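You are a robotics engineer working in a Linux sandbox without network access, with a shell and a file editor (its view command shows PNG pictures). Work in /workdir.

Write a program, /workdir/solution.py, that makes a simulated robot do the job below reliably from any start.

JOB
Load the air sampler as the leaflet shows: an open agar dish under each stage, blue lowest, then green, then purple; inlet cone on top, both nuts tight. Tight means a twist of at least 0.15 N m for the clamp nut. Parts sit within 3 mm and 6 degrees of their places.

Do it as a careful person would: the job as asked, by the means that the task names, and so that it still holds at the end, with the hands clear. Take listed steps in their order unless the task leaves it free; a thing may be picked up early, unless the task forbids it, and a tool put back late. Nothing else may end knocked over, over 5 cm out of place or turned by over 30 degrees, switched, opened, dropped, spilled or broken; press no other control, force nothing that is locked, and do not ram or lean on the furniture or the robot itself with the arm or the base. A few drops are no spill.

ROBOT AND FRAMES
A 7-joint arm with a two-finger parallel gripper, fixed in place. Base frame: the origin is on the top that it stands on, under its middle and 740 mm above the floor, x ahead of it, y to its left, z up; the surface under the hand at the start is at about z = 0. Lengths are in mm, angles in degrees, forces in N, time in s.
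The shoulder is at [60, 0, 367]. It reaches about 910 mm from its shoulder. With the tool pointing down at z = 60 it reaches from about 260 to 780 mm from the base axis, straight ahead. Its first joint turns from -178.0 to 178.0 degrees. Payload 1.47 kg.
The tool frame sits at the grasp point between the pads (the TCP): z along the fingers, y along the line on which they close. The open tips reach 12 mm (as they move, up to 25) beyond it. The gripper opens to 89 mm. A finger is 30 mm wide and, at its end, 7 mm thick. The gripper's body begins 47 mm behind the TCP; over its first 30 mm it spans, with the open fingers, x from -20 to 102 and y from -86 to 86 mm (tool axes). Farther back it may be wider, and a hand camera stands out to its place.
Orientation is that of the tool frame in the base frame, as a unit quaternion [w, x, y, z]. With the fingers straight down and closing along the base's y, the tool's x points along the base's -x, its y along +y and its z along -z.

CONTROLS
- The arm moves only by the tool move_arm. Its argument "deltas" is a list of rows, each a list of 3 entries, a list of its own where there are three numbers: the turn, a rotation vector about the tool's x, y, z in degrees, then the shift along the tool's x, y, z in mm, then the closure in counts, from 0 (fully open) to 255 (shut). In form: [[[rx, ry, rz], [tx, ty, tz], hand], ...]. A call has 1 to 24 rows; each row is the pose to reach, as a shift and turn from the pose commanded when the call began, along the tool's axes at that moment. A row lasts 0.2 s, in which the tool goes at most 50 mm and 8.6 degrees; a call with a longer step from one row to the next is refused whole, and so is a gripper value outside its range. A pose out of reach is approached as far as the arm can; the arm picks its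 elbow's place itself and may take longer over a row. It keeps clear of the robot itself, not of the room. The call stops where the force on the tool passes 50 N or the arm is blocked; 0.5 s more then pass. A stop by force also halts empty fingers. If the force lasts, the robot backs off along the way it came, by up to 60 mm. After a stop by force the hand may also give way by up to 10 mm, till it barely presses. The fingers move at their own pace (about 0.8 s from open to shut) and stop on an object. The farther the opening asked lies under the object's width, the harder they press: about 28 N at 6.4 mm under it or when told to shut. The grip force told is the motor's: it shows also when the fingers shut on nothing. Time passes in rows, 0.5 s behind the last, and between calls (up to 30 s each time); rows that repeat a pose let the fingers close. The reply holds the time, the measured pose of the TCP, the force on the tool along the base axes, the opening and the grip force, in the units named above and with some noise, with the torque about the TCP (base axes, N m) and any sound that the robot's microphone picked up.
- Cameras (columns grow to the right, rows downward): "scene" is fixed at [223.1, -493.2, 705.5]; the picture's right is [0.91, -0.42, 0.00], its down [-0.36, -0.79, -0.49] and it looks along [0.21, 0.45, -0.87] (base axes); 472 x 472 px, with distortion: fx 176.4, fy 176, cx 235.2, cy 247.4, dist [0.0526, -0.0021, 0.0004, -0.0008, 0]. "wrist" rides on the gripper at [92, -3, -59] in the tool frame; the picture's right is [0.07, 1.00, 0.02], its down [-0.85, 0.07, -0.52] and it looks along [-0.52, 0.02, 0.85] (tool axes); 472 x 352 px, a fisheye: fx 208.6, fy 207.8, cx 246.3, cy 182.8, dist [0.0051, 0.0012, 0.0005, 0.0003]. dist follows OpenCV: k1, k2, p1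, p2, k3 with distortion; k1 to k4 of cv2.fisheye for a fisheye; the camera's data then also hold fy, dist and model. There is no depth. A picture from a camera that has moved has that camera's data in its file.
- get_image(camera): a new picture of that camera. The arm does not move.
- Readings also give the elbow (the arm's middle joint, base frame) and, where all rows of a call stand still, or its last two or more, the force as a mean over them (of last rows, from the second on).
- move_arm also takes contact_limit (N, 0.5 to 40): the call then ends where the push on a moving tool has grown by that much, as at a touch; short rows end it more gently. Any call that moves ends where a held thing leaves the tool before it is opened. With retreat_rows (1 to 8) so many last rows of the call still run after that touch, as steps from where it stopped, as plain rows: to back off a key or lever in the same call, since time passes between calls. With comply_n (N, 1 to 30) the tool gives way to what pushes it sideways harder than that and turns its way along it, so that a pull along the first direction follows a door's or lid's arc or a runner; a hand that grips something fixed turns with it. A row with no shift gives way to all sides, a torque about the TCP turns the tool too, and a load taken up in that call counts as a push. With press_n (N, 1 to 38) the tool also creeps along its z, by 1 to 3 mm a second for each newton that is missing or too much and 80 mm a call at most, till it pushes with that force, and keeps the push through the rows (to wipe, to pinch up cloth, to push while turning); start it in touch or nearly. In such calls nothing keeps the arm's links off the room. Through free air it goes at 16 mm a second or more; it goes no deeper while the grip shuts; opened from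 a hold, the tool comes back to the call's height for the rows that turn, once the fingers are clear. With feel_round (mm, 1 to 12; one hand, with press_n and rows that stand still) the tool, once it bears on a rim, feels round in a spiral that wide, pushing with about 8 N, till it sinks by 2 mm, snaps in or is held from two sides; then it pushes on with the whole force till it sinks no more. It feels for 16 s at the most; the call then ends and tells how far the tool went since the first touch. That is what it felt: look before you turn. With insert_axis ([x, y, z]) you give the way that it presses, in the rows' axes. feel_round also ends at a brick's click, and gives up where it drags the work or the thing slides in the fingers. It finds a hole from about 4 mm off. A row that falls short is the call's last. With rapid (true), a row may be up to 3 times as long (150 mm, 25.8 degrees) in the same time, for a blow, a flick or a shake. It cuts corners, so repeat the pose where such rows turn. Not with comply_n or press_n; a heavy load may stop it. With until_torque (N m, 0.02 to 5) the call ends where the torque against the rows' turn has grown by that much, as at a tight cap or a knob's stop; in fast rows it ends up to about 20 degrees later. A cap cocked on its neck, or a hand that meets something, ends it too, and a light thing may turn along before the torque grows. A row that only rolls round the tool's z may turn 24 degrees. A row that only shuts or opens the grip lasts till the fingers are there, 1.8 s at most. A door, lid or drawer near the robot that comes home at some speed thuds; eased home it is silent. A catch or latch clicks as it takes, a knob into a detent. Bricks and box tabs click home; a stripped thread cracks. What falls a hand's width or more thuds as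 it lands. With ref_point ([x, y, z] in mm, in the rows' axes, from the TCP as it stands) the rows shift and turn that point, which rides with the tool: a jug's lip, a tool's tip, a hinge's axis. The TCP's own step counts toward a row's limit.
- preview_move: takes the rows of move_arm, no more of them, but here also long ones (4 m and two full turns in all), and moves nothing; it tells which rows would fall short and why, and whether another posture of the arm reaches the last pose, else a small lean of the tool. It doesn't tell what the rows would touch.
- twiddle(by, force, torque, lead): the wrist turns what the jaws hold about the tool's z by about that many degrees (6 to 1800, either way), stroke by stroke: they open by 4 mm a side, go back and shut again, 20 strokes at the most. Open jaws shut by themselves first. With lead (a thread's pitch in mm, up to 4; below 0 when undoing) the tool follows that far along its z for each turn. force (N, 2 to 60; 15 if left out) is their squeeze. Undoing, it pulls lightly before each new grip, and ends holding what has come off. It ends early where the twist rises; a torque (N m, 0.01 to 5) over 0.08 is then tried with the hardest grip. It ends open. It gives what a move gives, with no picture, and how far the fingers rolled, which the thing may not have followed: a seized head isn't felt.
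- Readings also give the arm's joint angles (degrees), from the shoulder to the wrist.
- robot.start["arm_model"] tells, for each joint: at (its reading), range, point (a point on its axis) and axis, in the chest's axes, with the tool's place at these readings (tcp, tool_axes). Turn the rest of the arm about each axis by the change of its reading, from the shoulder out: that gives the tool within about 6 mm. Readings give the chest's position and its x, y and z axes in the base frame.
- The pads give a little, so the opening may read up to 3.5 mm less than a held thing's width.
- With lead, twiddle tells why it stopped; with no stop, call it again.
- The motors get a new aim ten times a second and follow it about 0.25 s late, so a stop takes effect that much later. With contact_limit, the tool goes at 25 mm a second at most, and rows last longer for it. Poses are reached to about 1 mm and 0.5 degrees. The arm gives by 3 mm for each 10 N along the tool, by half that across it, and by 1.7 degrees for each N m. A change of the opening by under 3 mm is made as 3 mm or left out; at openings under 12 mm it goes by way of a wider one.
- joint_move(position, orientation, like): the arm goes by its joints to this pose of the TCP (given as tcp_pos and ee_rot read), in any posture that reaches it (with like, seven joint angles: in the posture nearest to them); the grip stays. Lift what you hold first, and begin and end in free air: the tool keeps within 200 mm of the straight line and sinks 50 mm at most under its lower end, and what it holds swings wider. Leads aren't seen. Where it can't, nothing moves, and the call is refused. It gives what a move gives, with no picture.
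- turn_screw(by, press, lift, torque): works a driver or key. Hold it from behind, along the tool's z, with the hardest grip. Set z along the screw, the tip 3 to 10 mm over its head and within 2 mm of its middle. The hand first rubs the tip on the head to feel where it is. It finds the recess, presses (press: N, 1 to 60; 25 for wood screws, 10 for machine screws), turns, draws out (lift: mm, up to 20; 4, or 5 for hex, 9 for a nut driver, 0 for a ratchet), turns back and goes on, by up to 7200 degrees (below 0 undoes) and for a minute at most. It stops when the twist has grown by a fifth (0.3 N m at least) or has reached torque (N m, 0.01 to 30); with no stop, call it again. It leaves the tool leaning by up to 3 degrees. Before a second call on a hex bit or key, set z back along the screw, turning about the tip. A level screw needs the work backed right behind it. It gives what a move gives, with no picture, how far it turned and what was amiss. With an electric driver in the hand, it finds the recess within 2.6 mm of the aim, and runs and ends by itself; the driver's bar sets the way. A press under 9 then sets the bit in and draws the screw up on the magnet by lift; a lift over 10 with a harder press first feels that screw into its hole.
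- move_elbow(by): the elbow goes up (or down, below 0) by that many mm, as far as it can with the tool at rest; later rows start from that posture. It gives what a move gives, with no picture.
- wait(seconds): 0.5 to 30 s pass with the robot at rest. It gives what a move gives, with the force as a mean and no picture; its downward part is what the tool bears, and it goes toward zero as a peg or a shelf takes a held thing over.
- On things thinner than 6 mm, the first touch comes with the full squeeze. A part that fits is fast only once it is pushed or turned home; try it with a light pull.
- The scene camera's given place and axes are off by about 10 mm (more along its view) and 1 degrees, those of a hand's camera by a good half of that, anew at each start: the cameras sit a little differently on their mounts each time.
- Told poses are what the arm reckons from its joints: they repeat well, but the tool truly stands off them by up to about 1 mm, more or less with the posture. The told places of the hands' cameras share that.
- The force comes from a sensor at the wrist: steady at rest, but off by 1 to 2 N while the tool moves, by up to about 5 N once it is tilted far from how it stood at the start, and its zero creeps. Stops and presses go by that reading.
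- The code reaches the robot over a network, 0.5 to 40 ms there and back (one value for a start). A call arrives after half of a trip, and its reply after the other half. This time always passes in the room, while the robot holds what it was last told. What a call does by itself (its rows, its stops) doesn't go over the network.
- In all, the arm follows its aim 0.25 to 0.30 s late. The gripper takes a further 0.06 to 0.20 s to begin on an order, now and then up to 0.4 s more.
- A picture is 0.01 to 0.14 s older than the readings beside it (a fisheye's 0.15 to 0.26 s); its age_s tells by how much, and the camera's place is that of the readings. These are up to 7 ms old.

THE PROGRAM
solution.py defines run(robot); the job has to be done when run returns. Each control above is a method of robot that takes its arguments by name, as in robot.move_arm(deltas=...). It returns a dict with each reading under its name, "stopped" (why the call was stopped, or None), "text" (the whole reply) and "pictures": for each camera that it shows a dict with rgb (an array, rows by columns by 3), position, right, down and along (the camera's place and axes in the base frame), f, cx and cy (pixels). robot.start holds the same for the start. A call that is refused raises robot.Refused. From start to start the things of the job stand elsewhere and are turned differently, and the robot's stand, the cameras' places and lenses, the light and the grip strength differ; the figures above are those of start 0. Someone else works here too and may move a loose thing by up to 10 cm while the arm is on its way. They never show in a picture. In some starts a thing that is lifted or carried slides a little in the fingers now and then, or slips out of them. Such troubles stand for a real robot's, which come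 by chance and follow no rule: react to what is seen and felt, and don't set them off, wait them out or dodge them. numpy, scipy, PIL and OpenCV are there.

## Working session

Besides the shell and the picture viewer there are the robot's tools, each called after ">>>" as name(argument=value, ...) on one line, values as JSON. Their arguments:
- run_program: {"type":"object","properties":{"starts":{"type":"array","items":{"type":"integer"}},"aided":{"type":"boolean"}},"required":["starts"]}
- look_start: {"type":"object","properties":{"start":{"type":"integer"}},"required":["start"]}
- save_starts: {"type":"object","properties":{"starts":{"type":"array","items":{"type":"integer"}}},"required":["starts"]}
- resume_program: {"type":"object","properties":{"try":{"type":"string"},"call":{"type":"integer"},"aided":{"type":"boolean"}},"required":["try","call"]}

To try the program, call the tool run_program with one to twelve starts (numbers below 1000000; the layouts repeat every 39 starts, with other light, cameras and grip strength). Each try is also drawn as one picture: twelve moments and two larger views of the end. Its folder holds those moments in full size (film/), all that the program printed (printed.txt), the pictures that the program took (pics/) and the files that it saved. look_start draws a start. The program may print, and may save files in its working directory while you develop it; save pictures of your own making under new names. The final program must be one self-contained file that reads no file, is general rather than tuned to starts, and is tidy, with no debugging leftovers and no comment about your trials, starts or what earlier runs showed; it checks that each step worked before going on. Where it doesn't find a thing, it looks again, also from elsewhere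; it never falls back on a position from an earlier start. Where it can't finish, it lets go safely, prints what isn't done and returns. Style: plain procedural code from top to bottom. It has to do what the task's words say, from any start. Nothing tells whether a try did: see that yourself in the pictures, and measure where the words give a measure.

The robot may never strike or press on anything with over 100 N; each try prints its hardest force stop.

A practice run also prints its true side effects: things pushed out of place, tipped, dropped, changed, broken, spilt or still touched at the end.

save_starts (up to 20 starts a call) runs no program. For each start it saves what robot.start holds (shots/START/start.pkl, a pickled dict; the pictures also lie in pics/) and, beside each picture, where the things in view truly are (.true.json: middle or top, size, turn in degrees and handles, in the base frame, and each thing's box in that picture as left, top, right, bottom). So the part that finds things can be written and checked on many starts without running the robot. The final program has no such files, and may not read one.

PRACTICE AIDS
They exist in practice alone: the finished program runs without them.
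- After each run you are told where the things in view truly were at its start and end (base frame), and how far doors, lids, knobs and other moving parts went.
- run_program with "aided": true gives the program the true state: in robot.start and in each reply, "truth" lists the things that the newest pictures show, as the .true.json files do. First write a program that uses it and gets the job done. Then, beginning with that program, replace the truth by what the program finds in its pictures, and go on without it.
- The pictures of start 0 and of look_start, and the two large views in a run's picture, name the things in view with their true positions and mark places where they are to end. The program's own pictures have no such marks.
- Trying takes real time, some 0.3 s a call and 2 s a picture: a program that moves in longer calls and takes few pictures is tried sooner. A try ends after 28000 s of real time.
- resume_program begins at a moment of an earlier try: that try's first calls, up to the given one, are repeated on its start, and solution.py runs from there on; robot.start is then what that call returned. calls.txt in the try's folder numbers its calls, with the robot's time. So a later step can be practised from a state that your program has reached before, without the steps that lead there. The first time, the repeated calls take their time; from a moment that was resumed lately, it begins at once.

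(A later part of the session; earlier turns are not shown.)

View /workdir/dev/v.png

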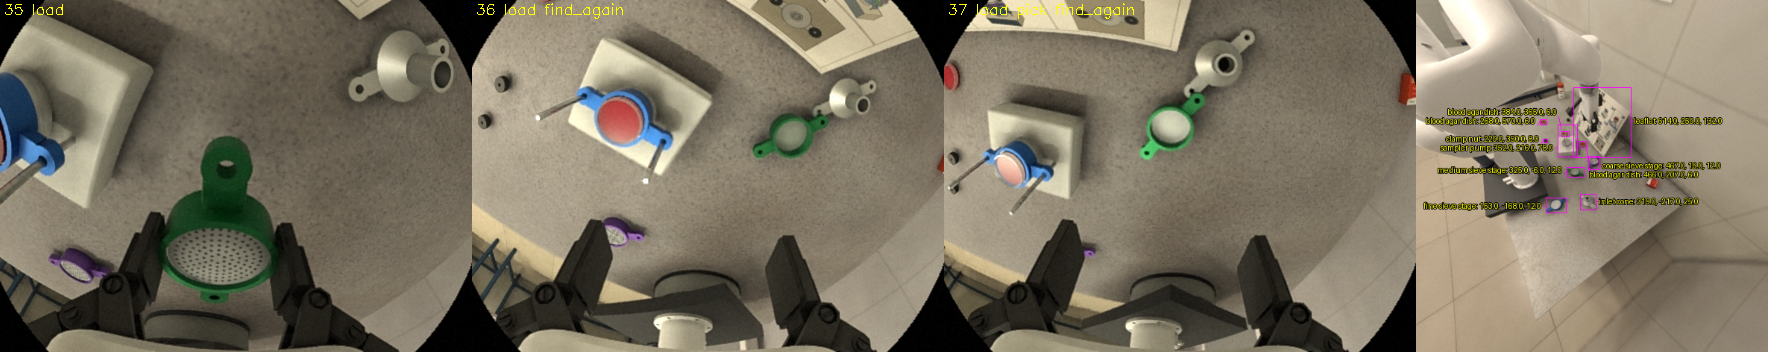

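```bash
cd /workdir && ls && wc -l src/*.py && cat src/00_head.py src/10_geometry.py src/20_motion.py
```

```text
dev
pics
runs
shots
solution.py
src
start0
   62 src/00_head.py
  276 src/10_geometry.py
   90 src/20_motion.py
   50 src/30_camera.py
  263 src/40_vision.py
  111 src/50_knowing.py
  288 src/60_handling.py
   55 src/70_job.py
 1195 total
"""Load the air sampler: a dish under each of three stages, the inlet cone on top, both nuts tight.

Lengths are in mm and angles in degrees. A pose is a 4 x 4 matrix in the base frame. A part's own frame
sits under its middle, with x along its ears (for the pump, along the line of its rods).
"""
import re

import cv2
import numpy as np
from scipy.sparse.csgraph import shortest_path
from scipy.spatial.transform import Rotation

SHOULDER = np.array([60.0, 0.0, 367.0])
UPPER_ARM = np.array([52.5, 0.0, 293.0])
FOREARM = np.array([-77.5, 0.0, 342.5])
HAND = np.array([-76.0, 0.0, 246.8])
JOINT_LOW = np.array([-171, -112, -70, 1, -75, -60, -171])
JOINT_HIGH = np.array([171, 114, 70, 176, 75, 174, 171])

# The gripper by its opening: the closure in counts, and how far the finger tips stand beyond the TCP.
OPENINGS = [0, 25.8, 36.7, 49, 58.8, 68, 88.7]
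COUNTS = [255, 180, 150, 115, 85, 60, 0]
TIPS = [24.1, 24.9, 24.4, 23, 21.2, 19.2, 12]
WIDE_OPEN = OPENINGS[-1]

# Bodies as upright blocks with round corners: x, y, bottom, top, half length, half width, corner radius.
BLOCKS = {
    "dish": [(0, 0, 0, 13, 0, 0, 25)],
    "stage": [(0, 0, 0, 24, 0, 0, 30), (0, 0, 7, 17, 50, 0, 9.8)],
    "cone": [(0, 0, 0, 10, 0, 0, 30), (0, 0, 0, 17, 0, 0, 21), (0, 0, 0, 10, 50, 0, 9.8), (0, 0, 0, 50, 0, 0, 12.5)],
    "nut": [(0, 0, 0, 16.7, 0, 0, 13.5)],
    "pump": [(0, 0, 0, 46, 75, 60, 0), (0, 0, 0, 62, 0, 0, 30), (50, 0, 0, 156, 0, 0, 3), (-50, 0, 0, 156, 0, 0, 3)],
    "leaflet": [(100, 0, 0, 11 * k, 100 - 6.2 * k + 6, 212, 0) for k in range(1, 26)] + [(400, 0, 0, 1500, 200, 2000, 0)],
    "robot": [(0, 42, 67, 100, 140, 174, 0), (0, 0, -20, 67, 0, 0, 116), (60, 0, 100, 430, 0, 0, 66),
              (-100, 175, 100, 1200, 0, 0, 45)],
}
STAND = {"kind": "robot", "pose": np.eye(4)}

# How a part is held: its width, the height of the finger tips above its foot, the height of the wall above them.
GRIPS = {"dish": (50, 5.5, 7.5), "stage": (60, 5, 19), "cone": (25, 28, 22), "nut": (27, 8, 9)}
SHAPES = {"blue": "stage", "green": "stage", "purple": "stage"}
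EARED = ("stage", "cone")

# The patch that marks a thing: its height, radii that lie on it, radii that lie beside it. Without a hue it is dark.
MARKS = {"stage": (18, (28,), (14, 42)), "dish": (6, (8, 18), (31,)), "nut": (12, (8,), (21,)), "cone": (50, (5,), (14,))}
HUES = {"dish": -30, "purple": 57, "blue": 125, "green": 183}

# The middle and half extent of the area that is searched, and what stands there: how many, and the least score of a find.
TABLE = (340, 50), (580, 780)
STOCK = {"pump": (1, 0.25), "leaflet": (1, 0.3), "blue": (1, 0.45), "green": (1, 0.45), "purple": (1, 0.45),
         "cone": (1, 0.55), "dish": (3, 0.8), "nut": (2, 0.55)}

# The parts in the order of loading: the place along the pump's x, the height at which each meets the rods
# or its seat's rim, and the height at which it comes to rest. From there a nut is screwed down onto the cone.
STACK = [("dish", 0, 62, 58), ("blue", 0, 149, 62), ("dish", 0, 86, 82), ("green", 0, 149, 86), ("dish", 0, 110, 106),
         ("purple", 0, 149, 110), ("cone", 0, 156, 134), ("nut", 50, 156, 150), ("nut", -50, 156, 150)]
THREAD = 6
TIGHT = 0.22
OVER_RODS = 176

rig = {}
things = []


# ---------------------------------------------------------------- geometry

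def turn(axis, degrees):
    """Rotation matrices about x, y or z, one for each angle given."""
    a = np.radians(np.asarray(degrees, float))
    i, j, k = {"x": (1, 2, 0), "y": (2, 0, 1), "z": (0, 1, 2)}[axis]
    m = np.zeros(a.shape + (3, 3))
    m[..., i, i] = m[..., j, j] = np.cos(a)
    m[..., j, i], m[..., i, j], m[..., k, k] = np.sin(a), -np.sin(a), 1
    return m


def wrap(degrees):
    return (degrees + 180) % 360 - 180


def length(vectors):
    return np.linalg.norm(vectors, axis=-1)


def heading(vector):
    return np.degrees(np.arctan2(vector[1], vector[0]))


def frame(position=(0, 0, 0), rotation=np.eye(3)):
    pose = np.eye(4)
    pose[:3, :3], pose[:3, 3] = rotation, position
    return pose


def upright(x, y, z, yaw=0):
    return frame((x, y, z), turn("z", yaw))


def on_table(pose):
    return upright(*pose[:2, 3], rig["table"], heading(pose[:3, 0]))


def nudge(change):
    """The pose given by a shift and a rotation vector."""
    return frame(change[:3], cv2.Rodrigues(np.radians(change[3:6]))[0])


def change_of(pose):
    """The shift and the rotation vector that give a pose."""
    return np.r_[pose[:3, 3], Rotation.from_matrix(pose[:3, :3]).as_rotvec(degrees=True)]


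def moved(pose, shift):
    return frame(shift) @ pose


def placed(pose, points):
    return points @ pose[:3, :3].T + pose[:3, 3]


def apart(pose, other):
    return length((pose - other)[:2, 3])


def lean(pose):
    return np.degrees(np.arccos(min(1, abs(pose[2, 2]))))


def tool_down(yaw, pitch=0):
    """Fingers down with the camera looking along yaw; pitch swings the fingers that way."""
    return turn("z", yaw) @ turn("y", 180 - pitch)


def over_table(bearing, radius, height, roll=0, pitch=0):
    """A tool pose in polar terms round the first joint, with the camera on the outer side at roll 0."""
    x, y, _ = SHOULDER + turn("z", bearing)[:, 0] * radius
    return frame((x, y, height), tool_down(bearing + 180 - roll, pitch))


def shape(thing):
    return SHAPES.get(thing["kind"], thing["kind"])


# ---------------------------------------------------------------- the arm's postures and clearances

def arm_at(joints):
    """Elbow, wrist, TCP and tool axes for joint angles (one set or many)."""
    axes = [np.eye(3)]
    for i, axis in enumerate("zyzyzyz"):
        axes.append(axes[-1] @ turn(axis, joints[..., i] + 180 * (i == 6)))
    elbow = SHOULDER + axes[3] @ UPPER_ARM
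    wrist = elbow + axes[4] @ FOREARM
    return elbow, wrist, wrist + axes[6] @ HAND, axes[7]


def postures(tool):
    """Joint angles that reach a tool pose, sampled over the last joint, the most natural first."""
    q7 = np.arange(-170.0, 171.0, 2)
    hand = tool[:3, :3] @ turn("z", 180 - q7)
    span = np.einsum("nij,ni->nj", hand, tool[:3, 3] - hand @ HAND - SHOULDER)
    a, b = length(UPPER_ARM), length(FOREARM)
    found = []
    with np.errstate(invalid="ignore"):
        q4 = np.degrees(np.arccos((length(span) ** 2 - a * a - b * b) / (2 * a * b)) + np.arccos(UPPER_ARM @ FOREARM / (a * b)))
        flat = turn("y", -q4) @ UPPER_ARM + FOREARM
        side = np.arcsin(-span[:, 1] / flat[:, 0])
        for q5 in (side, np.pi - side):
            q6 = np.degrees(np.arctan2(flat[:, 0] * np.cos(q5), flat[:, 2]) - np.arctan2(span[:, 0], span[:, 2]))
            m = hand @ turn("y", -q6) @ turn("z", -np.degrees(q5)) @ turn("y", -q4)
            for s in (1, -1):
                shoulder = np.arctan2(s * m[:, 1, 2], s * m[:, 0, 2]), s * np.arccos(m[:, 2, 2]), np.arctan2(s * m[:, 2, 1], -s * m[:, 2, 0])
                found.append(wrap(np.column_stack([*np.degrees(shoulder), q4, np.degrees(q5), q6, q7])))
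    q = np.vstack(found)
    q = q[((q > JOINT_LOW) & (q < JOINT_HIGH)).all(1)]
    return q[np.argsort(awkwardness(q))]


def awkwardness(joints):
    """How far a posture is from one with the elbow up, the wrist straight and all joints well within range."""
    near_limit = np.maximum(0, 20 - np.minimum(joints - JOINT_LOW, JOINT_HIGH - joints)).sum(-1)
    return np.abs(joints[..., 2]) + 0.6 * np.abs(joints[..., 4]) + 0.1 * np.abs(joints[..., 6]) + near_limit


def finger_tip(opening):
    return np.interp(opening, OPENINGS, TIPS)


def hand_balls(opening):
    """The hand with its camera as balls in the tool frame: x, y, z, radius."""
    tip, y = finger_tip(opening), opening / 2
    ky, kz = (np.interp(opening, [0, 26, 59, 89], knuckle) for knuckle in ([42, 54, 68, 76], [-50, -53, -62, -74]))
    side = [(x, y + 3.5, tip - z, 4.5) for x in (-11.5, 0, 11.5) for z in (4, 11)]
    side += [(x, y + 6.5, tip - z, 8) for x in (-9, 0, 9) for z in (21, 33)]
    side += [(-5, y + 7, tip - 45, 13), (5, y + 7, tip - 45, 13), (0, (y + 9 + ky) / 2, (tip - 45 + kz) / 2, 13), (0, ky, kz, 12)]
    side += [(0, 34, -66, 24), (0, 11, -66, 24), (0, 24, -100, 33), (0, 12, -140, 41)]
    middle = [(0, 0, z, 42) for z in (-180, -215, -250)]
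    middle += [(-45, 0, -97, 22), (-45, 0, -118, 22), (92, 0, -88, 27), (60, 0, -112, 11)]
    return np.vstack([side, np.array(side) * [1, -1, 1, 1], middle])


def blocks(bodies):
    """The blocks of some things, as arrays of poses and sizes."""
    rows = [(body["pose"] @ upright(x, y, (low + high) / 2), (a, b, (high - low) / 2, r))
            for body in bodies for x, y, low, high, a, b, r in BLOCKS[shape(body)]]
    return np.array([pose for pose, _ in rows]), np.array([size for _, size in rows])


def obstacles(*left_out):
    """The blocks of the robot's stand and of all known things but those left out and the one in the hand."""
    others = [t for t in things if not any(t is other for other in (*left_out, rig["held"]))]
    return blocks([STAND] + others)


def gaps(points, radii, solid):
    """For each ball, its distance from the nearest block."""
    poses, sizes = solid
    local = np.abs(np.einsum("...i,nij->...nj", points, poses[:, :3, :3]) - np.einsum("ni,nij->nj", poses[:, :3, 3], poses[:, :3, :3]))
    beyond = local - sizes[:, :3]
    sideways = length(np.maximum(beyond[..., :2], 0)) + np.minimum(beyond[..., :2].max(-1), 0) - sizes[:, 3]
    outside = np.hypot(np.maximum(sideways, 0), np.maximum(beyond[..., 2], 0))
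    return (outside + np.minimum(np.maximum(sideways, beyond[..., 2]), 0)).min(-1) - radii


def sweep_gap(tools, balls, solid):
    """The least clearance of balls that ride with the tool along straight lines between poses of one orientation."""
    ends = np.array([tool[:3, 3] for tool in tools])
    path = np.vstack([ends[:1]] + [np.linspace(a, b, 2 + int(length(b - a) / 12))[1:] for a, b in zip(ends, ends[1:])])
    return gaps(path[:, None] + balls[:, :3] @ tools[0][:3, :3].T, balls[:, 3], solid).min()


def part_balls(thing, in_hand):
    """A held part as points on its rims, in the tool frame."""
    c, s = turn("z", np.arange(0, 360, 30))[:, :2, 0].T
    rims = [np.column_stack([r * c + a * np.sign(c), r * s, 0 * c + z])
            for _, _, low, high, a, _, r in BLOCKS[shape(thing)] for z in (low, high)]
    points = placed(in_hand, np.vstack(rims))
    return np.column_stack([points, np.zeros(len(points))])


def arm_gaps(joints, balls, solid):
    """For each posture, the least clearance of hand, load and forearm from the things and the table."""
    elbow, wrist, tcp, axes = arm_at(joints)
    forearm = np.linspace(elbow, wrist, 5, axis=1)
    points = np.concatenate([tcp[:, None] + balls[:, :3] @ axes.transpose(0, 2, 1), forearm], axis=1)
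    radii = np.r_[balls[:, 3], 65, 55, 50, 45, 45]
    return np.minimum(gaps(points, radii, solid), points[..., 2] - radii - rig["table"]).min(1)


def waypoints(start, goal):
    """Postures worth passing through between two others: lifted, drawn in, or part of the way round."""
    ends = []
    for joints in (start, goal):
        _, _, tcp, axes = arm_at(joints)
        bearing = heading(tcp - SHOULDER)
        ends.append([bearing, length((tcp - SHOULDER)[:2]), tcp[2], np.clip(wrap(bearing - heading(axes[:, 0])), -160, 160)])
    tools = [moved(frame(*arm_at(joints)[2:]), (0, 0, up)) for joints in (start, goal) for up in (60, 140)]
    for bearing, radius, _, roll in np.linspace(*ends, 5):
        tools += [over_table(bearing, r, z, roll) for r in (np.clip(radius, 290, 600), 290) for z in (140, 260, 360)]
    return [found[0] for found in map(postures, tools) if len(found)]


def plan_route(start, goal, balls, barred):
    """The shortest clear chain of postures from start to goal that uses no barred hop, or None."""
    solid = obstacles()
    nodes = np.array([start, goal] + waypoints(start, goal))
    room = arm_gaps(nodes, balls, solid)
    keep = (room > 35) | (np.arange(len(nodes)) < 2)
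    nodes, room = nodes[keep], room[keep]
    tcp = arm_at(nodes)[2]
    swing = np.abs(nodes[:, None] - nodes).max(-1)
    cost = 80 + length(tcp[:, None] - tcp) + swing
    for a, b in barred:
        cost[np.ix_(np.abs(nodes - a).max(1) < 8, np.abs(nodes - b).max(1) < 8)] = np.inf
    while True:
        total, before = shortest_path(cost, indices=0, return_predecessors=True)
        if np.isinf(total[1]):
            return None
        route = [1]
        while route[0]:
            route.insert(0, before[route[0]])
        for i, j in zip(route, route[1:]):
            way = np.linspace(nodes[i], nodes[j], 3 + int(swing[i, j] / 2.5))
            along = arm_at(way)[2]
            needed = np.minimum(room[i] + 0.1 * length(along - tcp[i]), room[j] + 0.1 * length(along - tcp[j])) - 3
            if (arm_gaps(way, balls, solid) < np.minimum(needed, 28)).any():
                cost[i, j] = np.inf
                break
        else:
            return nodes[route]


def grasp_pose(thing, yaw, pitch):
    """The tool pose that takes a part by its round wall, with the lowest corner of the pads at the grip's height."""
    width, low, wall = GRIPS[shape(thing)]
    axes = tool_down(yaw, pitch)
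    corner = axes @ [15 * np.sign(pitch), 0, finger_tip(width)]
    inset = min(15 * np.cos(np.radians(pitch)), 0.4 * wall / np.tan(np.radians(abs(pitch)))) * np.sign(pitch) if pitch else 0
    return frame(thing["pose"][:3, 3] + [0, 0, low - 2 * bool(pitch)] - turn("z", yaw)[:, 0] * inset - corner, axes)


def best_descent(hover, tool, balls, solid):
    """The posture at a hover pose from which the arm goes down most easily, and how hard that is; None if it cannot."""
    low, high = postures(tool), postures(hover)[:12]
    if not len(low) or not len(high):
        return None
    strain = (np.abs(high[:, None] - low).max(-1) + awkwardness(low)).min(1) + awkwardness(high)
    strain += 20 * np.maximum(0, 8 - arm_gaps(high, balls, solid))
    return {"joints": high[strain.argmin()], "cost": strain.min() / 2, "hover": hover, "tool": tool}


def grasps(thing):
    """The ways to take a part, the best first: each has its poses, the opening to come with and a way out."""
    width = GRIPS[shape(thing)][0]
    around, itself = obstacles(thing), blocks([thing])
    ears = heading(thing["pose"][:3, 0]) if shape(thing) in EARED else 0
    found = []
    for pitch in (0, 20, -20, 35, -35, -50):
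        for twist in range(-180, 180, 10):
            askew = abs(wrap(2 * twist)) / 2 * (shape(thing) == "stage")
            if askew > 50 or pitch and any(way["cost"] < 150 for way in found):
                continue
            tool = grasp_pose(thing, ears + twist, pitch)
            hover = tool @ frame((0, 0, -75))
            openings = [opening for opening in (width + 16, width + 9) if sweep_gap([tool], hand_balls(opening), itself) > 1.5]
            if not openings or (placed(tool, hand_balls(width)[:, :3])[:, 2] - 1.3 * hand_balls(width)[:, 3]).min() < rig["table"] + 0.5:
                continue
            room, opening = max((min(sweep_gap([hover, tool], hand_balls(o), around), 16), o) for o in openings)
            way = best_descent(hover, tool, hand_balls(opening), around) if room >= 1.5 else None
            if not way:
                continue
            load = np.vstack([hand_balls(width), part_balls(thing, np.linalg.inv(tool) @ thing["pose"])])
            back = -turn("z", ears + twist)[:, 0] * np.sign(pitch) * 90
            exits = [[moved(tool, (0, 0, 75))], [hover], [moved(tool, s) for s in ((0, 0, 12), back + (0, 0, 12), back + (0, 0, 75))]]
            exits = [out for out in exits if sweep_gap([tool] + out, load, around) > min(room, 4) - 2.5 and len(postures(out[-1]))]
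            if exits:
                way["cost"] += 300 / (room + 1) + 2 * askew + (150 + abs(pitch)) * bool(pitch) + 150 * (askew > 20)
                found.append({**way, "opening": opening, "exit": exits[0], "direct": not pitch and askew <= 20})
    return sorted(found, key=lambda way: way["cost"])


# ---------------------------------------------------------------- moving

def call(control, **arguments):
    """Use one of the robot's controls and keep its readings; a held part goes along, unless the grip has lost it."""
    rig["reading"] = getattr(rig["robot"], control)(**arguments)
    thing = rig["held"]
    if thing:
        thing["pose"] = tool_now() @ rig["in hand"]
        if rig["reading"]["grasp_force"] < 5:
            rig["held"], thing["pose"] = None, on_table(thing["pose"])
    return rig["reading"]


def tool_now():
    w, x, y, z = rig["reading"]["ee_rot"]
    return frame(rig["reading"]["tcp_pos"], Rotation.from_quat([x, y, z, w]).as_matrix())


def joints_now():
    return np.array(rig["reading"]["joint angles"], float)


def row(spin=(0, 0, 0), shift=(0, 0, 0)):
    return [[float(v) for v in spin], [float(v) for v in shift], int(round(np.interp(rig["opening"], OPENINGS, COUNTS)))]


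def way_to(tool):
    """The turn and the shift, in the tool's axes, that lead to a pose."""
    change = change_of(np.linalg.inv(tool_now()) @ tool)
    return change[3:], change[:3]


def glide(tool, step=25, **guards):
    """Go straight to a pose in rows of the given length; tell whether nothing stopped the arm."""
    while True:
        spin, shift = way_to(tool)
        count = int(max(length(shift) / step, length(spin) / 6)) + 1
        rows = [row(spin * k / count, shift * k / count) for k in range(1, count + 1)]
        if call("move_arm", deltas=rows[:24], **guards)["stopped"]:
            return False
        if count <= 24:
            return True


def set_jaws(opening):
    """Drive the jaws to an opening with the arm at rest, and give the opening reached."""
    rig["opening"] = opening
    return call("move_arm", deltas=[row()] * 3)["opening"]


def in_reach(tools):
    """Whether the arm can pass straight through these poses from where it is."""
    return "fall short" not in rig["robot"].preview_move(deltas=[row(*way_to(tool)) for tool in tools])["text"]


def hop(joints):
    """Go to a posture along the joints' straight line, by the joints or else by the tool's path; tell whether it went."""
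    parts = 1 + int(np.abs(joints - joints_now())[:6].max() / 70)
    line = np.linspace(joints_now(), joints, parts + 1)
    for before, like in zip(line, line[1:]):
        tools = [frame(*arm_at(between)[2:]) for between in np.linspace(before, like, 2 + int(np.abs(like - before).max() / 20))[1:]]
        try:
            went = not call("joint_move", position=tools[-1][:3, 3].tolist(), like=like.tolist(),
                            orientation=np.roll(Rotation.from_matrix(tools[-1][:3, :3]).as_quat(), 1).tolist())["stopped"]
        except rig["robot"].Refused:
            went = in_reach(tools) and all(glide(tool) for tool in tools)
        if not went:
            return False
    return True


def travel(goal):
    """Go to a posture by a route that clears everything known; tell whether the arm got there."""
    barred = []
    for _ in range(5):
        balls = hand_balls(rig["reading"]["opening"])
        if rig["held"]:
            balls = np.vstack([balls, part_balls(rig["held"], rig["in hand"])])
        route = plan_route(joints_now(), goal, balls, barred)
        if route is None:
            return False
        for a, b in zip(route, route[1:]):
            if not hop(b):
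                barred.append((a, b))
                break
        else:
            return True
    return False
```

```bash
cd /workdir && cat src/30_camera.py src/40_vision.py
```

```text
# ---------------------------------------------------------------- the wrist camera

def look():
    """Let the arm come to rest and take a picture."""
    call("wait", seconds=0.5)
    return make_view(rig["robot"].get_image(camera="wrist")["pictures"]["wrist"], tool_now(), rig["reading"]["opening"])


def make_view(picture, tool, opening):
    """A picture balanced to a grey table, with its camera's data."""
    axes = Rotation.from_matrix(np.column_stack([picture["right"], picture["down"], picture["along"]])).as_matrix()
    view = {"told": frame(picture["position"], axes), "tool": tool, "opening": opening, "lens": list(picture["dist"][:4]),
            "focus": np.array([picture["f"], picture["fy"]]), "middle": np.array([picture["cx"], picture["cy"]])}
    rgb = np.asarray(picture["rgb"], np.float32)
    lit = (cv2.blur(rgb.max(2), (5, 5)) > 14).astype(np.uint8)
    inside = cv2.fillConvexPoly(0 * lit, cv2.convexHull(cv2.findNonZero(lit)), 1)
    view["inside"] = cv2.erode(inside, np.ones((7, 7)), borderValue=0).astype(np.float32)
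    view["rgb"] = cv2.GaussianBlur(rgb / np.median(rgb[beside_hand(view) > 0], axis=0), (0, 0), 0.7)
    view["edges"] = edge_field(view["rgb"])
    return view


def beside_hand(view):
    """A mask of the pixels that the hand does not cover."""
    mask = view["inside"].copy()
    for ball in hand_balls(view["opening"]):
        centre = placed(view["tool"], ball[:3])
        if ball[2] > -100 and abs(ball[0]) < 30:
            size = 4 + 1.15 * view["focus"][0] * ball[3] / length(centre - view["told"][:3, 3])
            cv2.circle(mask, pixels(view, centre).astype(int).tolist(), int(size), 0, -1)
    return mask


def camera(view):
    """Where the camera truly was: its told pose, set right by the calibration of its mount."""
    return view["told"] @ rig["mount"]


def pixels(view, points):
    local = placed(np.linalg.inv(camera(view)), points)
    off_axis = np.hypot(local[..., 0], local[..., 1]) + 1e-9
    angle = np.arctan2(off_axis, local[..., 2])
    radius = angle * np.polyval(view["lens"][::-1] + [1], angle * angle)
    return local[..., :2] * (radius / off_axis)[..., None] * view["focus"] + view["middle"]


def sample(image, where, how=cv2.INTER_LINEAR):
    return cv2.remap(image, where.astype(np.float32), None, how)


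# ---------------------------------------------------------------- outlines, and finding and fitting them

def ring(radius, z, x=0, first=0, last=360):
    """Points along a level arc, each with its tangent."""
    count = max(10, int(radius * (last - first) / 170))
    axes = turn("z", first + (last - first) * (np.arange(count) + 0.5) / count)
    return np.hstack([axes[:, :, 0] * radius + (x, 0, z), axes[:, :, 1]])


def bar(a, b, count):
    """Points along a straight edge, each with its tangent."""
    along = np.subtract(b, a)
    return np.array([[*(a + along * (k + 0.5) / count), *(along / length(along))] for k in range(count)])


def outline(name, eye=None):
    """The edges of a shape in its own frame as they show from the eye; without one, those that show from all round."""
    edges, posts = [], []
    side = 0 if eye is None else heading(eye)
    near, far = (0, side - 88, side + 88), (0, side + 92, side + 268)
    if name in EARED:
        low, high = (7, 17) if name == "stage" else (0, 10)
        for s in (1, -1):
            edges += [ring(3.3, high, 50 * s)] + [ring(9.75, z, 50 * s, -10 - 90 * s, 190 - 90 * s) for z in (low, high)]
            edges += [bar((31 * s, y, z), (45 * s, y, z), 5) for y in (8.8, -8.8) for z in (low, high)]
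    if name == "stage":
        edges += [ring(30, 24), ring(30, 0), ring(26.1, 24, *near), ring(26.1, 24 if eye is None else 20.4, *far)]
        posts = [(0, 30, 1, 23)]
    elif name == "cone":
        edges += [ring(12.5, 50), ring(9.1, 50), ring(30, 10), ring(30, 0)]
        posts = [(0, 12.5, 26, 49)]
    elif name == "nut":
        edges, posts = [ring(13.5, 16.7), ring(2.8, 16.7), ring(13.4, 5)], [(0, 13.5, 5, 17)]
    elif name == "dish":
        edges = [ring(22.8, 10)] if eye is None else [ring(24.1, 6.1, *far), ring(22.6, 13, *near), ring(24.8, 0.9, *near)]
    elif name == "pump":
        edges, posts = [ring(30, 62), ring(26.2, 62)], [(50, 3, 66, 155), (-50, 3, 66, 155)]
        for s in (1, -1):
            edges += [bar((-70, 59.2 * s, 45.7), (70, 59.2 * s, 45.7), 24), bar((74.3 * s, -55, 45.7), (74.3 * s, 55, 45.7), 20)]
    elif name == "leaflet":
        return np.vstack([bar((0, -210, 3), (0, 210, 3), 16)] + [bar((0, y, 3), (100, y, 179), 8) for y in (210, -210)])
    elif name == "fingers":
        return np.vstack([edge for y in (44.6, -44) for edge in (
            bar((15.2, y, 10), (-14.1, y, 10), 10), bar((-14.1, y, 8), (-14.1, y, -16), 8), bar((15.2, 1.02 * y, 10), (15.2, 1.14 * y, 10), 4))])
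    if eye is None:
        return np.vstack([edge for edge in edges if edge[0, 2] >= 10])
    for x, radius, low, high in posts:
        away = np.subtract(eye, (x, 0, 0))[:2]
        if length(away) > 1.2 * radius:
            sides = heading(away) + np.degrees(np.arccos(radius / length(away))) * np.array([1, -1])
            edges += [bar(p + (x, 0, low), p + (x, 0, high), (high - low) // 3) for p in turn("z", sides)[:, :, 0] * radius]
    return np.vstack(edges)


def in_sight(view, points, solid, heights=(1, 2, 4, *range(7, 170, 6))):
    """Whether the lines from points up to the camera pass all blocks."""
    sight = camera(view)[:3, 3] - points
    shares = np.minimum(np.array(heights) / np.maximum(sight[..., 2:], 30), 0.9)
    return gaps(points[..., None, :] + sight[..., None, :] * shares[..., None], 0, solid).min(-1) > -0.1


def past_hand(view, points):
    """Whether the lines from the camera to points pass the hand."""
    balls, eye = hand_balls(view["opening"]), camera(view)[:3, 3]
    centres, sight = placed(view["tool"], balls[:, :3]) - eye, points - eye
    shares = np.clip(sight @ centres.T / length(sight)[:, None] ** 2, 0.2, 1)
    return (length(centres - sight[:, None] * shares[..., None]) > balls[:, 3]).all(1)


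def edge_field(rgb):
    """For each pixel the direction of its edge, as a doubled angle, of a length between 0 (none) and 1 (clear)."""
    shade = np.log(rgb + 0.15)
    gx, gy = cv2.Scharr(shade, -1, 1, 0, scale=1 / 32), cv2.Scharr(shade, -1, 0, 1, scale=1 / 32)
    xx, yy, xy = (cv2.transform(product, np.full((1, 3), 1 / 3)) for product in (gx * gx, gy * gy, gx * gy))
    return np.stack([xx - yy, 2 * xy]) / (xx + yy + 0.03 ** 2)


def mark_field(rgb, kind, cell):
    """For each pixel, how well it agrees with a thing's mark: its hue, or darker than what lies round it."""
    red, green, blue = cv2.split(np.log(rgb + 0.08))
    if kind in HUES:
        strength, hue = cv2.cartToPolar(red - green, blue - (red + green) / 2, angleInDegrees=True)
        return np.clip(strength / 0.25 - 0.4, 0, 1) * np.clip(3 - np.abs(wrap(hue - HUES[kind])) / 11, 0, 1)
    size = int(21 / cell) * 2 + 1
    return np.clip((cv2.morphologyEx(green, cv2.MORPH_CLOSE, np.ones((size, size))) - green - 0.1) / 0.7, 0, 1.4)


def seen_from_above(views, weights, grid, height, feature):
    """The weighted mean over the views of a feature of their pictures, each laid onto a level plane."""
    points = np.dstack([grid, np.full(grid.shape[:2], rig["table"] + height)])
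    return sum(feature(sample(view["rgb"], pixels(view, points))) * weight for view, weight in zip(views, weights))


def view_weights(views, grid, height, solid):
    """How much each view has to say on each cell of a level grid; the shares add up to nearly 1 where it is well seen."""
    points = np.dstack([grid, np.full(grid.shape[:2], rig["table"] + height)])[1::3, 1::3]
    weights = []
    for view in views:
        sight = camera(view)[:3, 3] - points
        sharpness = (400 * np.maximum(sight[..., 2], 0) / length(sight) ** 2) ** 2
        weight = sharpness * sample(beside_hand(view), pixels(view, points)) * in_sight(view, points, solid, (25, 55, 85))
        weights.append(cv2.resize(weight.astype(np.float32), grid.shape[1::-1]))
    return np.array(weights) / (sum(weights) + 0.04)


def table_grid(centre, half, cell):
    """Cells round a point, a multiple of three of them each way."""
    steps = [cell * np.arange(-3 * (h // (3 * cell)), 3 * (h // (3 * cell))) for h in np.broadcast_to(half, 2)]
    return np.dstack(np.meshgrid(centre[0] + steps[0], centre[1] + steps[1]))


def gather(fields, offsets, factors):
    """The sum of the fields, each taken at the offsets (in cells) and times its factor there."""
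    offsets = np.round(offsets).astype(int)
    edge = np.abs(offsets).max()
    rows, columns = fields[0].shape
    total = np.zeros((rows, columns), np.float32)
    for field, column in zip(fields, factors):
        field = np.pad(field, edge)
        for (x, y), factor in zip(offsets + edge, column):
            cv2.scaleAdd(field[y:y + rows, x:x + columns], float(factor), total, total)
    return total


def search(kind, views, centre, half, others, count=1):
    """The likeliest places of a kind of thing on the table round a point, clear of the others, each with its score."""
    name = SHAPES.get(kind, kind)
    cell = 4 if kind == "leaflet" else 2 if np.max(half) < 250 else 3
    grid = table_grid(centre, half, cell)
    edges = outline(name)
    solid = blocks([STAND] + [t for t in others if t["kind"] == "pump"])
    weights = view_weights(views, grid, edges[:, 2].mean(), solid)
    views, weights = [v for v, w in zip(views, weights) if w.max() > 0.1], [w for w in weights if w.max() > 0.1]
    if not views:
        return []
    levels = [(edges[edges[:, 2] == z], seen_from_above(views, weights, grid, z, edge_field)) for z in np.unique(edges[:, 2])]
    yaws = {"stage": range(0, 180, 6), "cone": range(0, 180, 6), "pump": range(0, 180, 3), "leaflet": np.arange(-100, 100, 1.5)}
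    best, best_yaw = np.full(grid.shape[:2], -1, np.float32), np.zeros(grid.shape[:2])
    for yaw in yaws.get(name, [0]):
        score = 0
        for level, field in levels:
            doubled = 2 * np.radians(heading(level[:, 3:].T) + yaw + 90)
            score += gather(field, level[:, :2] @ turn("z", -yaw)[:2, :2] / cell, np.array([np.cos(doubled), np.sin(doubled)]) / len(edges))
        best_yaw[score > best] = yaw
        best = np.maximum(best, score)
    if name in MARKS:
        height, on, beside = MARKS[name]
        field = seen_from_above(views, weights, grid, height, lambda rgb: mark_field(rgb, kind, cell))
        on, beside = (np.vstack([ring(r, 0)[:, :2] for r in radii]) / cell for radii in (on, beside))
        mark = gather([field], on, [np.ones(len(on)) / len(on)]) - gather([field], beside, [np.ones(len(beside)) / len(beside)])
        best = (best + mark / 2) * np.clip(mark / 0.15, 0, 1)
    found, taken = [], blocks([STAND] + others)
    for _ in range(80):
        peak = np.unravel_index(best.argmax(), best.shape)
        thing = {"kind": kind, "pose": upright(*grid[peak], rig["table"], best_yaw[peak]), "score": best[peak]}
        best[length(grid - grid[peak]) < 12] = -1
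        if gaps(thing["pose"][:3, 3] + (0, 0, 9), 0, taken) > 8:
            found.append(thing)
            if len(found) == count:
                break
    return found


def edge_misses(view, pose, edges, reach, red_inside):
    """Look across each edge for its likeness in the picture: the miss in pixels, its rate with the pose, and a weight."""
    steps = np.vstack([np.zeros(3), np.eye(3)])[:, None] * 0.1
    spots = pixels(view, placed(pose, edges[:, :3] + steps))
    rates = (spots[1:] - spots[0]).transpose(1, 2, 0) / 0.1
    across = np.einsum("nij,nj->ni", rates, edges[:, 3:])[:, ::-1] * (1, -1)
    across /= length(across)[:, None] + 1e-9
    offsets = np.arange(-reach - 0.75, reach + 0.8, 0.25)
    profile = sample(view["rgb"], spots[0][:, None] + across[:, None] * offsets[:, None], cv2.INTER_LANCZOS4)
    slope, offsets = profile[:, 4:] - profile[:, :-4], offsets[3:-3]
    slope = np.maximum(slope @ (1, -0.5, -0.5), 0) if red_inside else length(slope)
    crest = (slope[:, 1:-1] >= slope[:, :-2]) & (slope[:, 1:-1] > slope[:, 2:])
    peak = (crest * slope[:, 1:-1] * np.exp(-(offsets / reach) ** 2)).argmax(1)
    each = np.arange(len(edges))
    before, top, after = (slope[each, peak + k] for k in range(3))
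    misses = offsets[peak] + 0.125 * np.clip((after - before) / (2 * top - before - after + 1e-9), -1, 1)
    between = (spots[0] + across * misses[:, None])[:, None] - spots[0]
    rivals = (length(between) < 3) & (np.abs(across @ across.T) > 0.9) & (np.abs((between * across).sum(2)) < np.abs(misses)[:, None] - 0.4 * reach)
    contrast = (crest[each, peak] & ~rivals.any(1)) * top / (profile.mean((1, 2)) + 0.3)
    push = np.einsum("ni,nij->nj", across, rates)
    return misses, np.hstack([push, np.radians(np.cross(edges[:, :3], push))]), contrast ** 2 / (contrast ** 2 + 0.06 ** 2)


def visible_edges(view, thing):
    """The edges of a thing that a view shows, past itself, the other things and the hand."""
    edges = outline(shape(thing), placed(np.linalg.inv(thing["pose"]), camera(view)[:3, 3]))
    points = placed(thing["pose"], edges[:, :3])
    shown = sample(view["inside"] if thing is rig["held"] else beside_hand(view), pixels(view, points)[None])[0] > 0.9
    shown &= in_sight(view, points, blocks([thing])) | (gaps(points, 0, blocks([thing])) < -0.8)
    near = [t for t in things if t is not thing and t["kind"] != "leaflet" and apart(t["pose"], thing["pose"]) < 220]
    return edges[shown][in_sight(view, points[shown], blocks([STAND] + near)) & past_hand(view, points[shown])]


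def likeness(thing, view):
    """How well the picture's edges follow the outline of a thing and border its hue, from about 0 (not at all) to 1."""
    edges = visible_edges(view, thing)
    if len(edges) < 8:
        return 0.0
    spots = pixels(view, placed(thing["pose"], edges[:, :3]))
    across = np.radians(heading((pixels(view, placed(thing["pose"], edges[:, :3] + edges[:, 3:] / 10)) - spots).T) + 90)
    field = np.array([sample(part, spots[None])[0] for part in view["edges"]])
    agreement = (field * [np.cos(2 * across), np.sin(2 * across)]).sum(0)
    if thing["kind"] in HUES:
        sides = spots + np.multiply.outer((-2, 0, 2), np.column_stack([np.cos(across), np.sin(across)]))
        agreement *= min(8 * (mark_field(sample(view["rgb"], sides), thing["kind"], 1) > 0.1).any(0).mean(), 1)
    return agreement.sum() / (len(edges) + 4)


def twist_map(pose):
    """Turns a small shift and turn given in one frame into the same in another, in which the first has this pose."""
    axes, lever = pose[:3, :3], np.radians(np.cross(pose[:3, 3], pose[:3, :3].T).T)
    return np.block([[axes, lever], [np.zeros((3, 3)), axes]])


def fit(bodies, views, spread=(9, 9, 0.05, 0.01, 0.01, 9), reaches=(5, 4, 3, 2, 2, 1.5, 1.5, 1.5), pivot=np.eye(4), calibrate=False):
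    """Shift and turn things till their outlines lie on the pictures' edges.

    The spread tells how far they may be off along and about the axes of the pivot, a pose in their own frames.
    With calibrate, the camera's mount and the table's height are set right along with them.
    """
    sightings = [(i, j, visible_edges(view, thing)) for i, thing in enumerate(bodies) for j, view in enumerate(views)
                 if apart(view["told"], thing["pose"]) < 150 + view["told"][2, 3]]
    sightings = [sighting for sighting in sightings if len(sighting[2]) > 8]
    sigma = np.r_[np.array([5, 5, 8, 0.6, 0.6, 0.6, 10]) * (1 if calibrate else 1e-4), np.tile(spread, len(bodies)),
                  np.tile([0.3, 0.3, 0.3, 0.05, 0.05, 0.05], len(views)) * (1 if len(views) > 1 else 1e-3)]
    total = np.zeros(len(sigma))
    for reach in reaches:
        normal, pull = np.diag(sigma ** -2.0), -total / sigma ** 2
        for i, j, edges in sightings + [(None, j, outline("fingers")) for j in range(len(views)) if calibrate]:
            pose = views[j]["tool"] if i is None else bodies[i]["pose"]
            by_camera = -twist_map(np.linalg.inv(pose) @ camera(views[j]))
            share = np.zeros((6, len(sigma)))
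            share[:, :6] = by_camera
            if i is not None:
                sway = slice(7 + 6 * (len(bodies) + j), 13 + 6 * (len(bodies) + j))
                share[:3, 6], share[:, 7 + 6 * i:13 + 6 * i], share[:, sway] = pose[2, :3], twist_map(pivot), by_camera
                pose = pose @ nudge(by_camera @ total[sway])
            misses, rates, weights = edge_misses(views[j], pose, edges, reach, i is not None and bodies[i]["kind"] == "dish")
            rates, weights = rates @ share, 2 * weights / (1 + (3 * misses / reach) ** 2)
            normal += rates.T @ (rates * weights[:, None])
            pull += rates.T @ (misses * weights)
        step = np.linalg.solve(normal, pull)
        total += step
        rig["mount"], rig["table"] = rig["mount"] @ nudge(step), rig["table"] + step[6]
        for i, thing in enumerate(bodies):
            thing["pose"] = moved(thing["pose"], (0, 0, step[6])) @ pivot @ nudge(step[7 + 6 * i:]) @ np.linalg.inv(pivot)


def calibrate_on_fingers(views):
    """Find how the camera sits on its mount from the open fingers, which stand dark in every picture."""
    view, shade = views[0], np.mean([view["rgb"].mean(2) for view in views], axis=0)
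    edge = outline("fingers")[:, :3]
    inward = np.column_stack([0 * edge[:, 0], 2 * np.sign(edge[:, 1]), -2 * (edge[:, 0] > 15)])
    shifts = np.mgrid[-15:16:1.5, -15:16:1.5, -27:28:3].reshape(3, -1).T
    outer, inner = (sample(shade, pixels(view, placed(view["tool"], edge + side) - shifts[:, None] @ camera(view)[:3, :3].T))
                    for side in (-inward, inward))
    rig["mount"] = rig["mount"] @ frame(shifts[np.log((outer + 0.1) / (inner + 0.1)).mean(1).argmax()])
    fit([], views, calibrate=True)
```

```bash
cd /workdir && cat src/50_knowing.py src/70_job.py
```

```text
# ---------------------------------------------------------------- knowing where things are

def loose(*kinds):
    """The things of these kinds that stand on the table."""
    return [t for t in things if t["kind"] in kinds and "seat" not in t and t is not rig["held"]]


def follow_pump():
    for thing in things:
        if "seat" in thing:
            thing["pose"] = loose("pump")[0]["pose"] @ thing["seat"]


def rise():
    """Go straight up, and then in over the middle of the table."""
    glide(moved(tool_now(), (0, 0, 380 - tool_now()[2, 3])), 45)
    home = over_table(heading(tool_now()[:3, 3] - SHOULDER), 340, 380)
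    glide(frame(home[:3, 3], tool_now()[:3, :3]), 45)
    hop(postures(home)[0])


def tour():
    """Take pictures all along the table, from other places each time."""
    set_jaws(WIDE_OPEN)
    shift = 13 * rig["tours"] % 40
    rig["tours"] += 1
    stops = [(b, 340, 0) for b in range(-120, 81, 40)] + [(b, 400, -25) for b in range(80, -61, -35)]
    return [look() for bearing, radius, pitch in stops
            if travel(postures(over_table(bearing + shift, radius + shift, 330 - shift, 0, pitch))[0])]


def take_stock(views):
    """Search the pictures for all things that are not known yet."""
    for kind, (count, least) in STOCK.items():
        for _ in range(count - sum(t["kind"] == kind for t in things)):
            things.extend(t for t in search(kind, views, *TABLE, things) if t["score"] > least)


def survey():
    """Calibrate the camera and find the things; tell whether the pump is among them."""
    rise()
    for _ in range(3):
        views = tour()
        things.clear()
        calibrate_on_fingers(views)
        fit([t for kind in SHAPES for t in search(kind, views, *TABLE, [])], views, calibrate=True)
        take_stock(views)
        fit(loose("pump", "cone", "nut"), views, calibrate=True)
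        fit(loose("dish", *SHAPES), views)
        if loose("pump") and measure_pump():
            return True
    return False


def measure_pump():
    """Look at the pump from all sides, which also sets the camera's mount and the table's height right."""
    pump = loose("pump")[0]
    set_jaws(WIDE_OPEN)
    height = 215 + 25 * any("seat" in t for t in things)
    stops = [postures(pump["pose"] @ frame((0, 0, height), tool_down(yaw)))[:1] for yaw in range(0, 360, 90)]
    stops = [joints[0] for joints in stops if len(joints) and arm_gaps(joints, hand_balls(WIDE_OPEN), obstacles())[0] > 20]
    views = [look() for joints in sorted(stops, key=lambda joints: joints[6]) if travel(joints)]
    if not views or not recognise(pump, views[-1]):
        return False
    for _ in range(2):
        fit([pump], views, calibrate=True)
    for thing in loose(*STOCK):
        thing["pose"][2, 3] = rig["table"]
    follow_pump()
    return True


def recognise(thing, view):
    """Fit a thing on the table where it was last known, or else find it nearby; tell whether it shows."""
    known = thing["pose"]
    thing["pose"] = on_table(known)
    fit([thing], [view], reaches=(7, 5, 4, 3, 2, 2, 1.5, 1.5))
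    if likeness(thing, view) > 0.45:
        return True
    finds = [(1.25 if thing["kind"] == "cone" else 1.0, known)]
    for found in search(thing["kind"], [view], known[:2, 3], 190, [t for t in things if t is not thing and "seat" not in t], 5):
        thing["pose"] = found["pose"]
        fit([thing], [view], reaches=(7, 5, 4, 3, 2, 2, 1.5, 1.5))
        finds.append((found["score"] + likeness(thing, view), thing["pose"]))
    thing["pose"] = max(finds, key=lambda find: find[0])[1]
    return thing["pose"] is not known


def check_neighbours(thing, view):
    """Follow up the parts round a thing that a picture shows well, since anyone may have moved them."""
    for other in loose(*GRIPS, *SHAPES):
        if other is not thing and apart(other["pose"], view["told"]) < 1.1 * view["told"][2, 3]:
            if len(visible_edges(view, other)) >= 0.9 * len(outline(shape(other))):
                recognise(other, view)


def find_again(thing):
    """Look for a part from higher up, from several sides; forget it if it does not show."""
    set_jaws(WIDE_OPEN)
    place = thing["pose"][:3, 3] - SHOULDER
    for roll in (0, 70, -70):
        stops = [postures(over_table(heading(place), radius, 220, roll))[:1] for radius in range(int(max(length(place[:2]), 280)), 250, -30)]
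        stops = [joints[0] for joints in stops if len(joints) and arm_gaps(joints, hand_balls(WIDE_OPEN), obstacles())[0] > 20]
        if stops and travel(stops[0]):
            view = look()
            check_neighbours(thing, view)
            if recognise(thing, view):
                return
    things[:] = [t for t in things if t is not thing]


# ---------------------------------------------------------------- the job

def load(kind, along, entry, rest):
    """Fetch a part of this kind and fit it to the sampler; tell whether that worked."""
    for _ in range(12):
        if not loose(kind):
            take_stock(tour())
            continue
        thing = min(loose(kind), key=lambda t: 200 * t.get("tries", 0) + apart(t["pose"], loose("pump")[0]["pose"]))
        way = pick(thing)
        if not way:
            thing["tries"] = thing.get("tries", 0) + 1
            continue
        see_in_hand(look())
        if rig["held"] and way["direct"] and insert(along, entry, rest):
            if not rig["held"] or release(thing):
                return True
        if rig["held"]:
            park()
        else:
            find_again(thing)
        if way["direct"]:
            measure_pump()
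    return False


def tighten_both():
    """Tighten the nuts in turn until one of them no longer gives; tell whether both are tight."""
    nuts = sorted((t for t in things if t["kind"] == "nut" and "seat" in t), key=lambda nut: apart(nut["pose"], tool_now()) - 50 * nut["seat"][2, 3])
    other_twist = 0
    for nut in nuts * 3:
        turns, twist = tighten(nut)
        if min(twist, other_twist) >= 0.17 and turns < 0.1:
            return True
        other_twist = twist
    return False


def run(robot):
    things.clear()
    rig.update(robot=robot, reading=robot.start, opening=WIDE_OPEN, held=None, table=-5.0, mount=np.eye(4), tours=0)
    if not survey():
        print("Not done: the pump was not found, so nothing is loaded.")
        return
    rig["work area"] = cv2.convexHull(np.float32([t["pose"][:2, 3] for t in [STAND] + things]))
    for done, step in enumerate(STACK):
        if not load(*step):
            print("Not done:", ", ".join(kind for kind, *_ in STACK[done:]))
            return
    if not tighten_both():
        print("Not done: the nuts are not both tight.")
    glide(moved(tool_now(), (0, 0, 60)))
    look()
```

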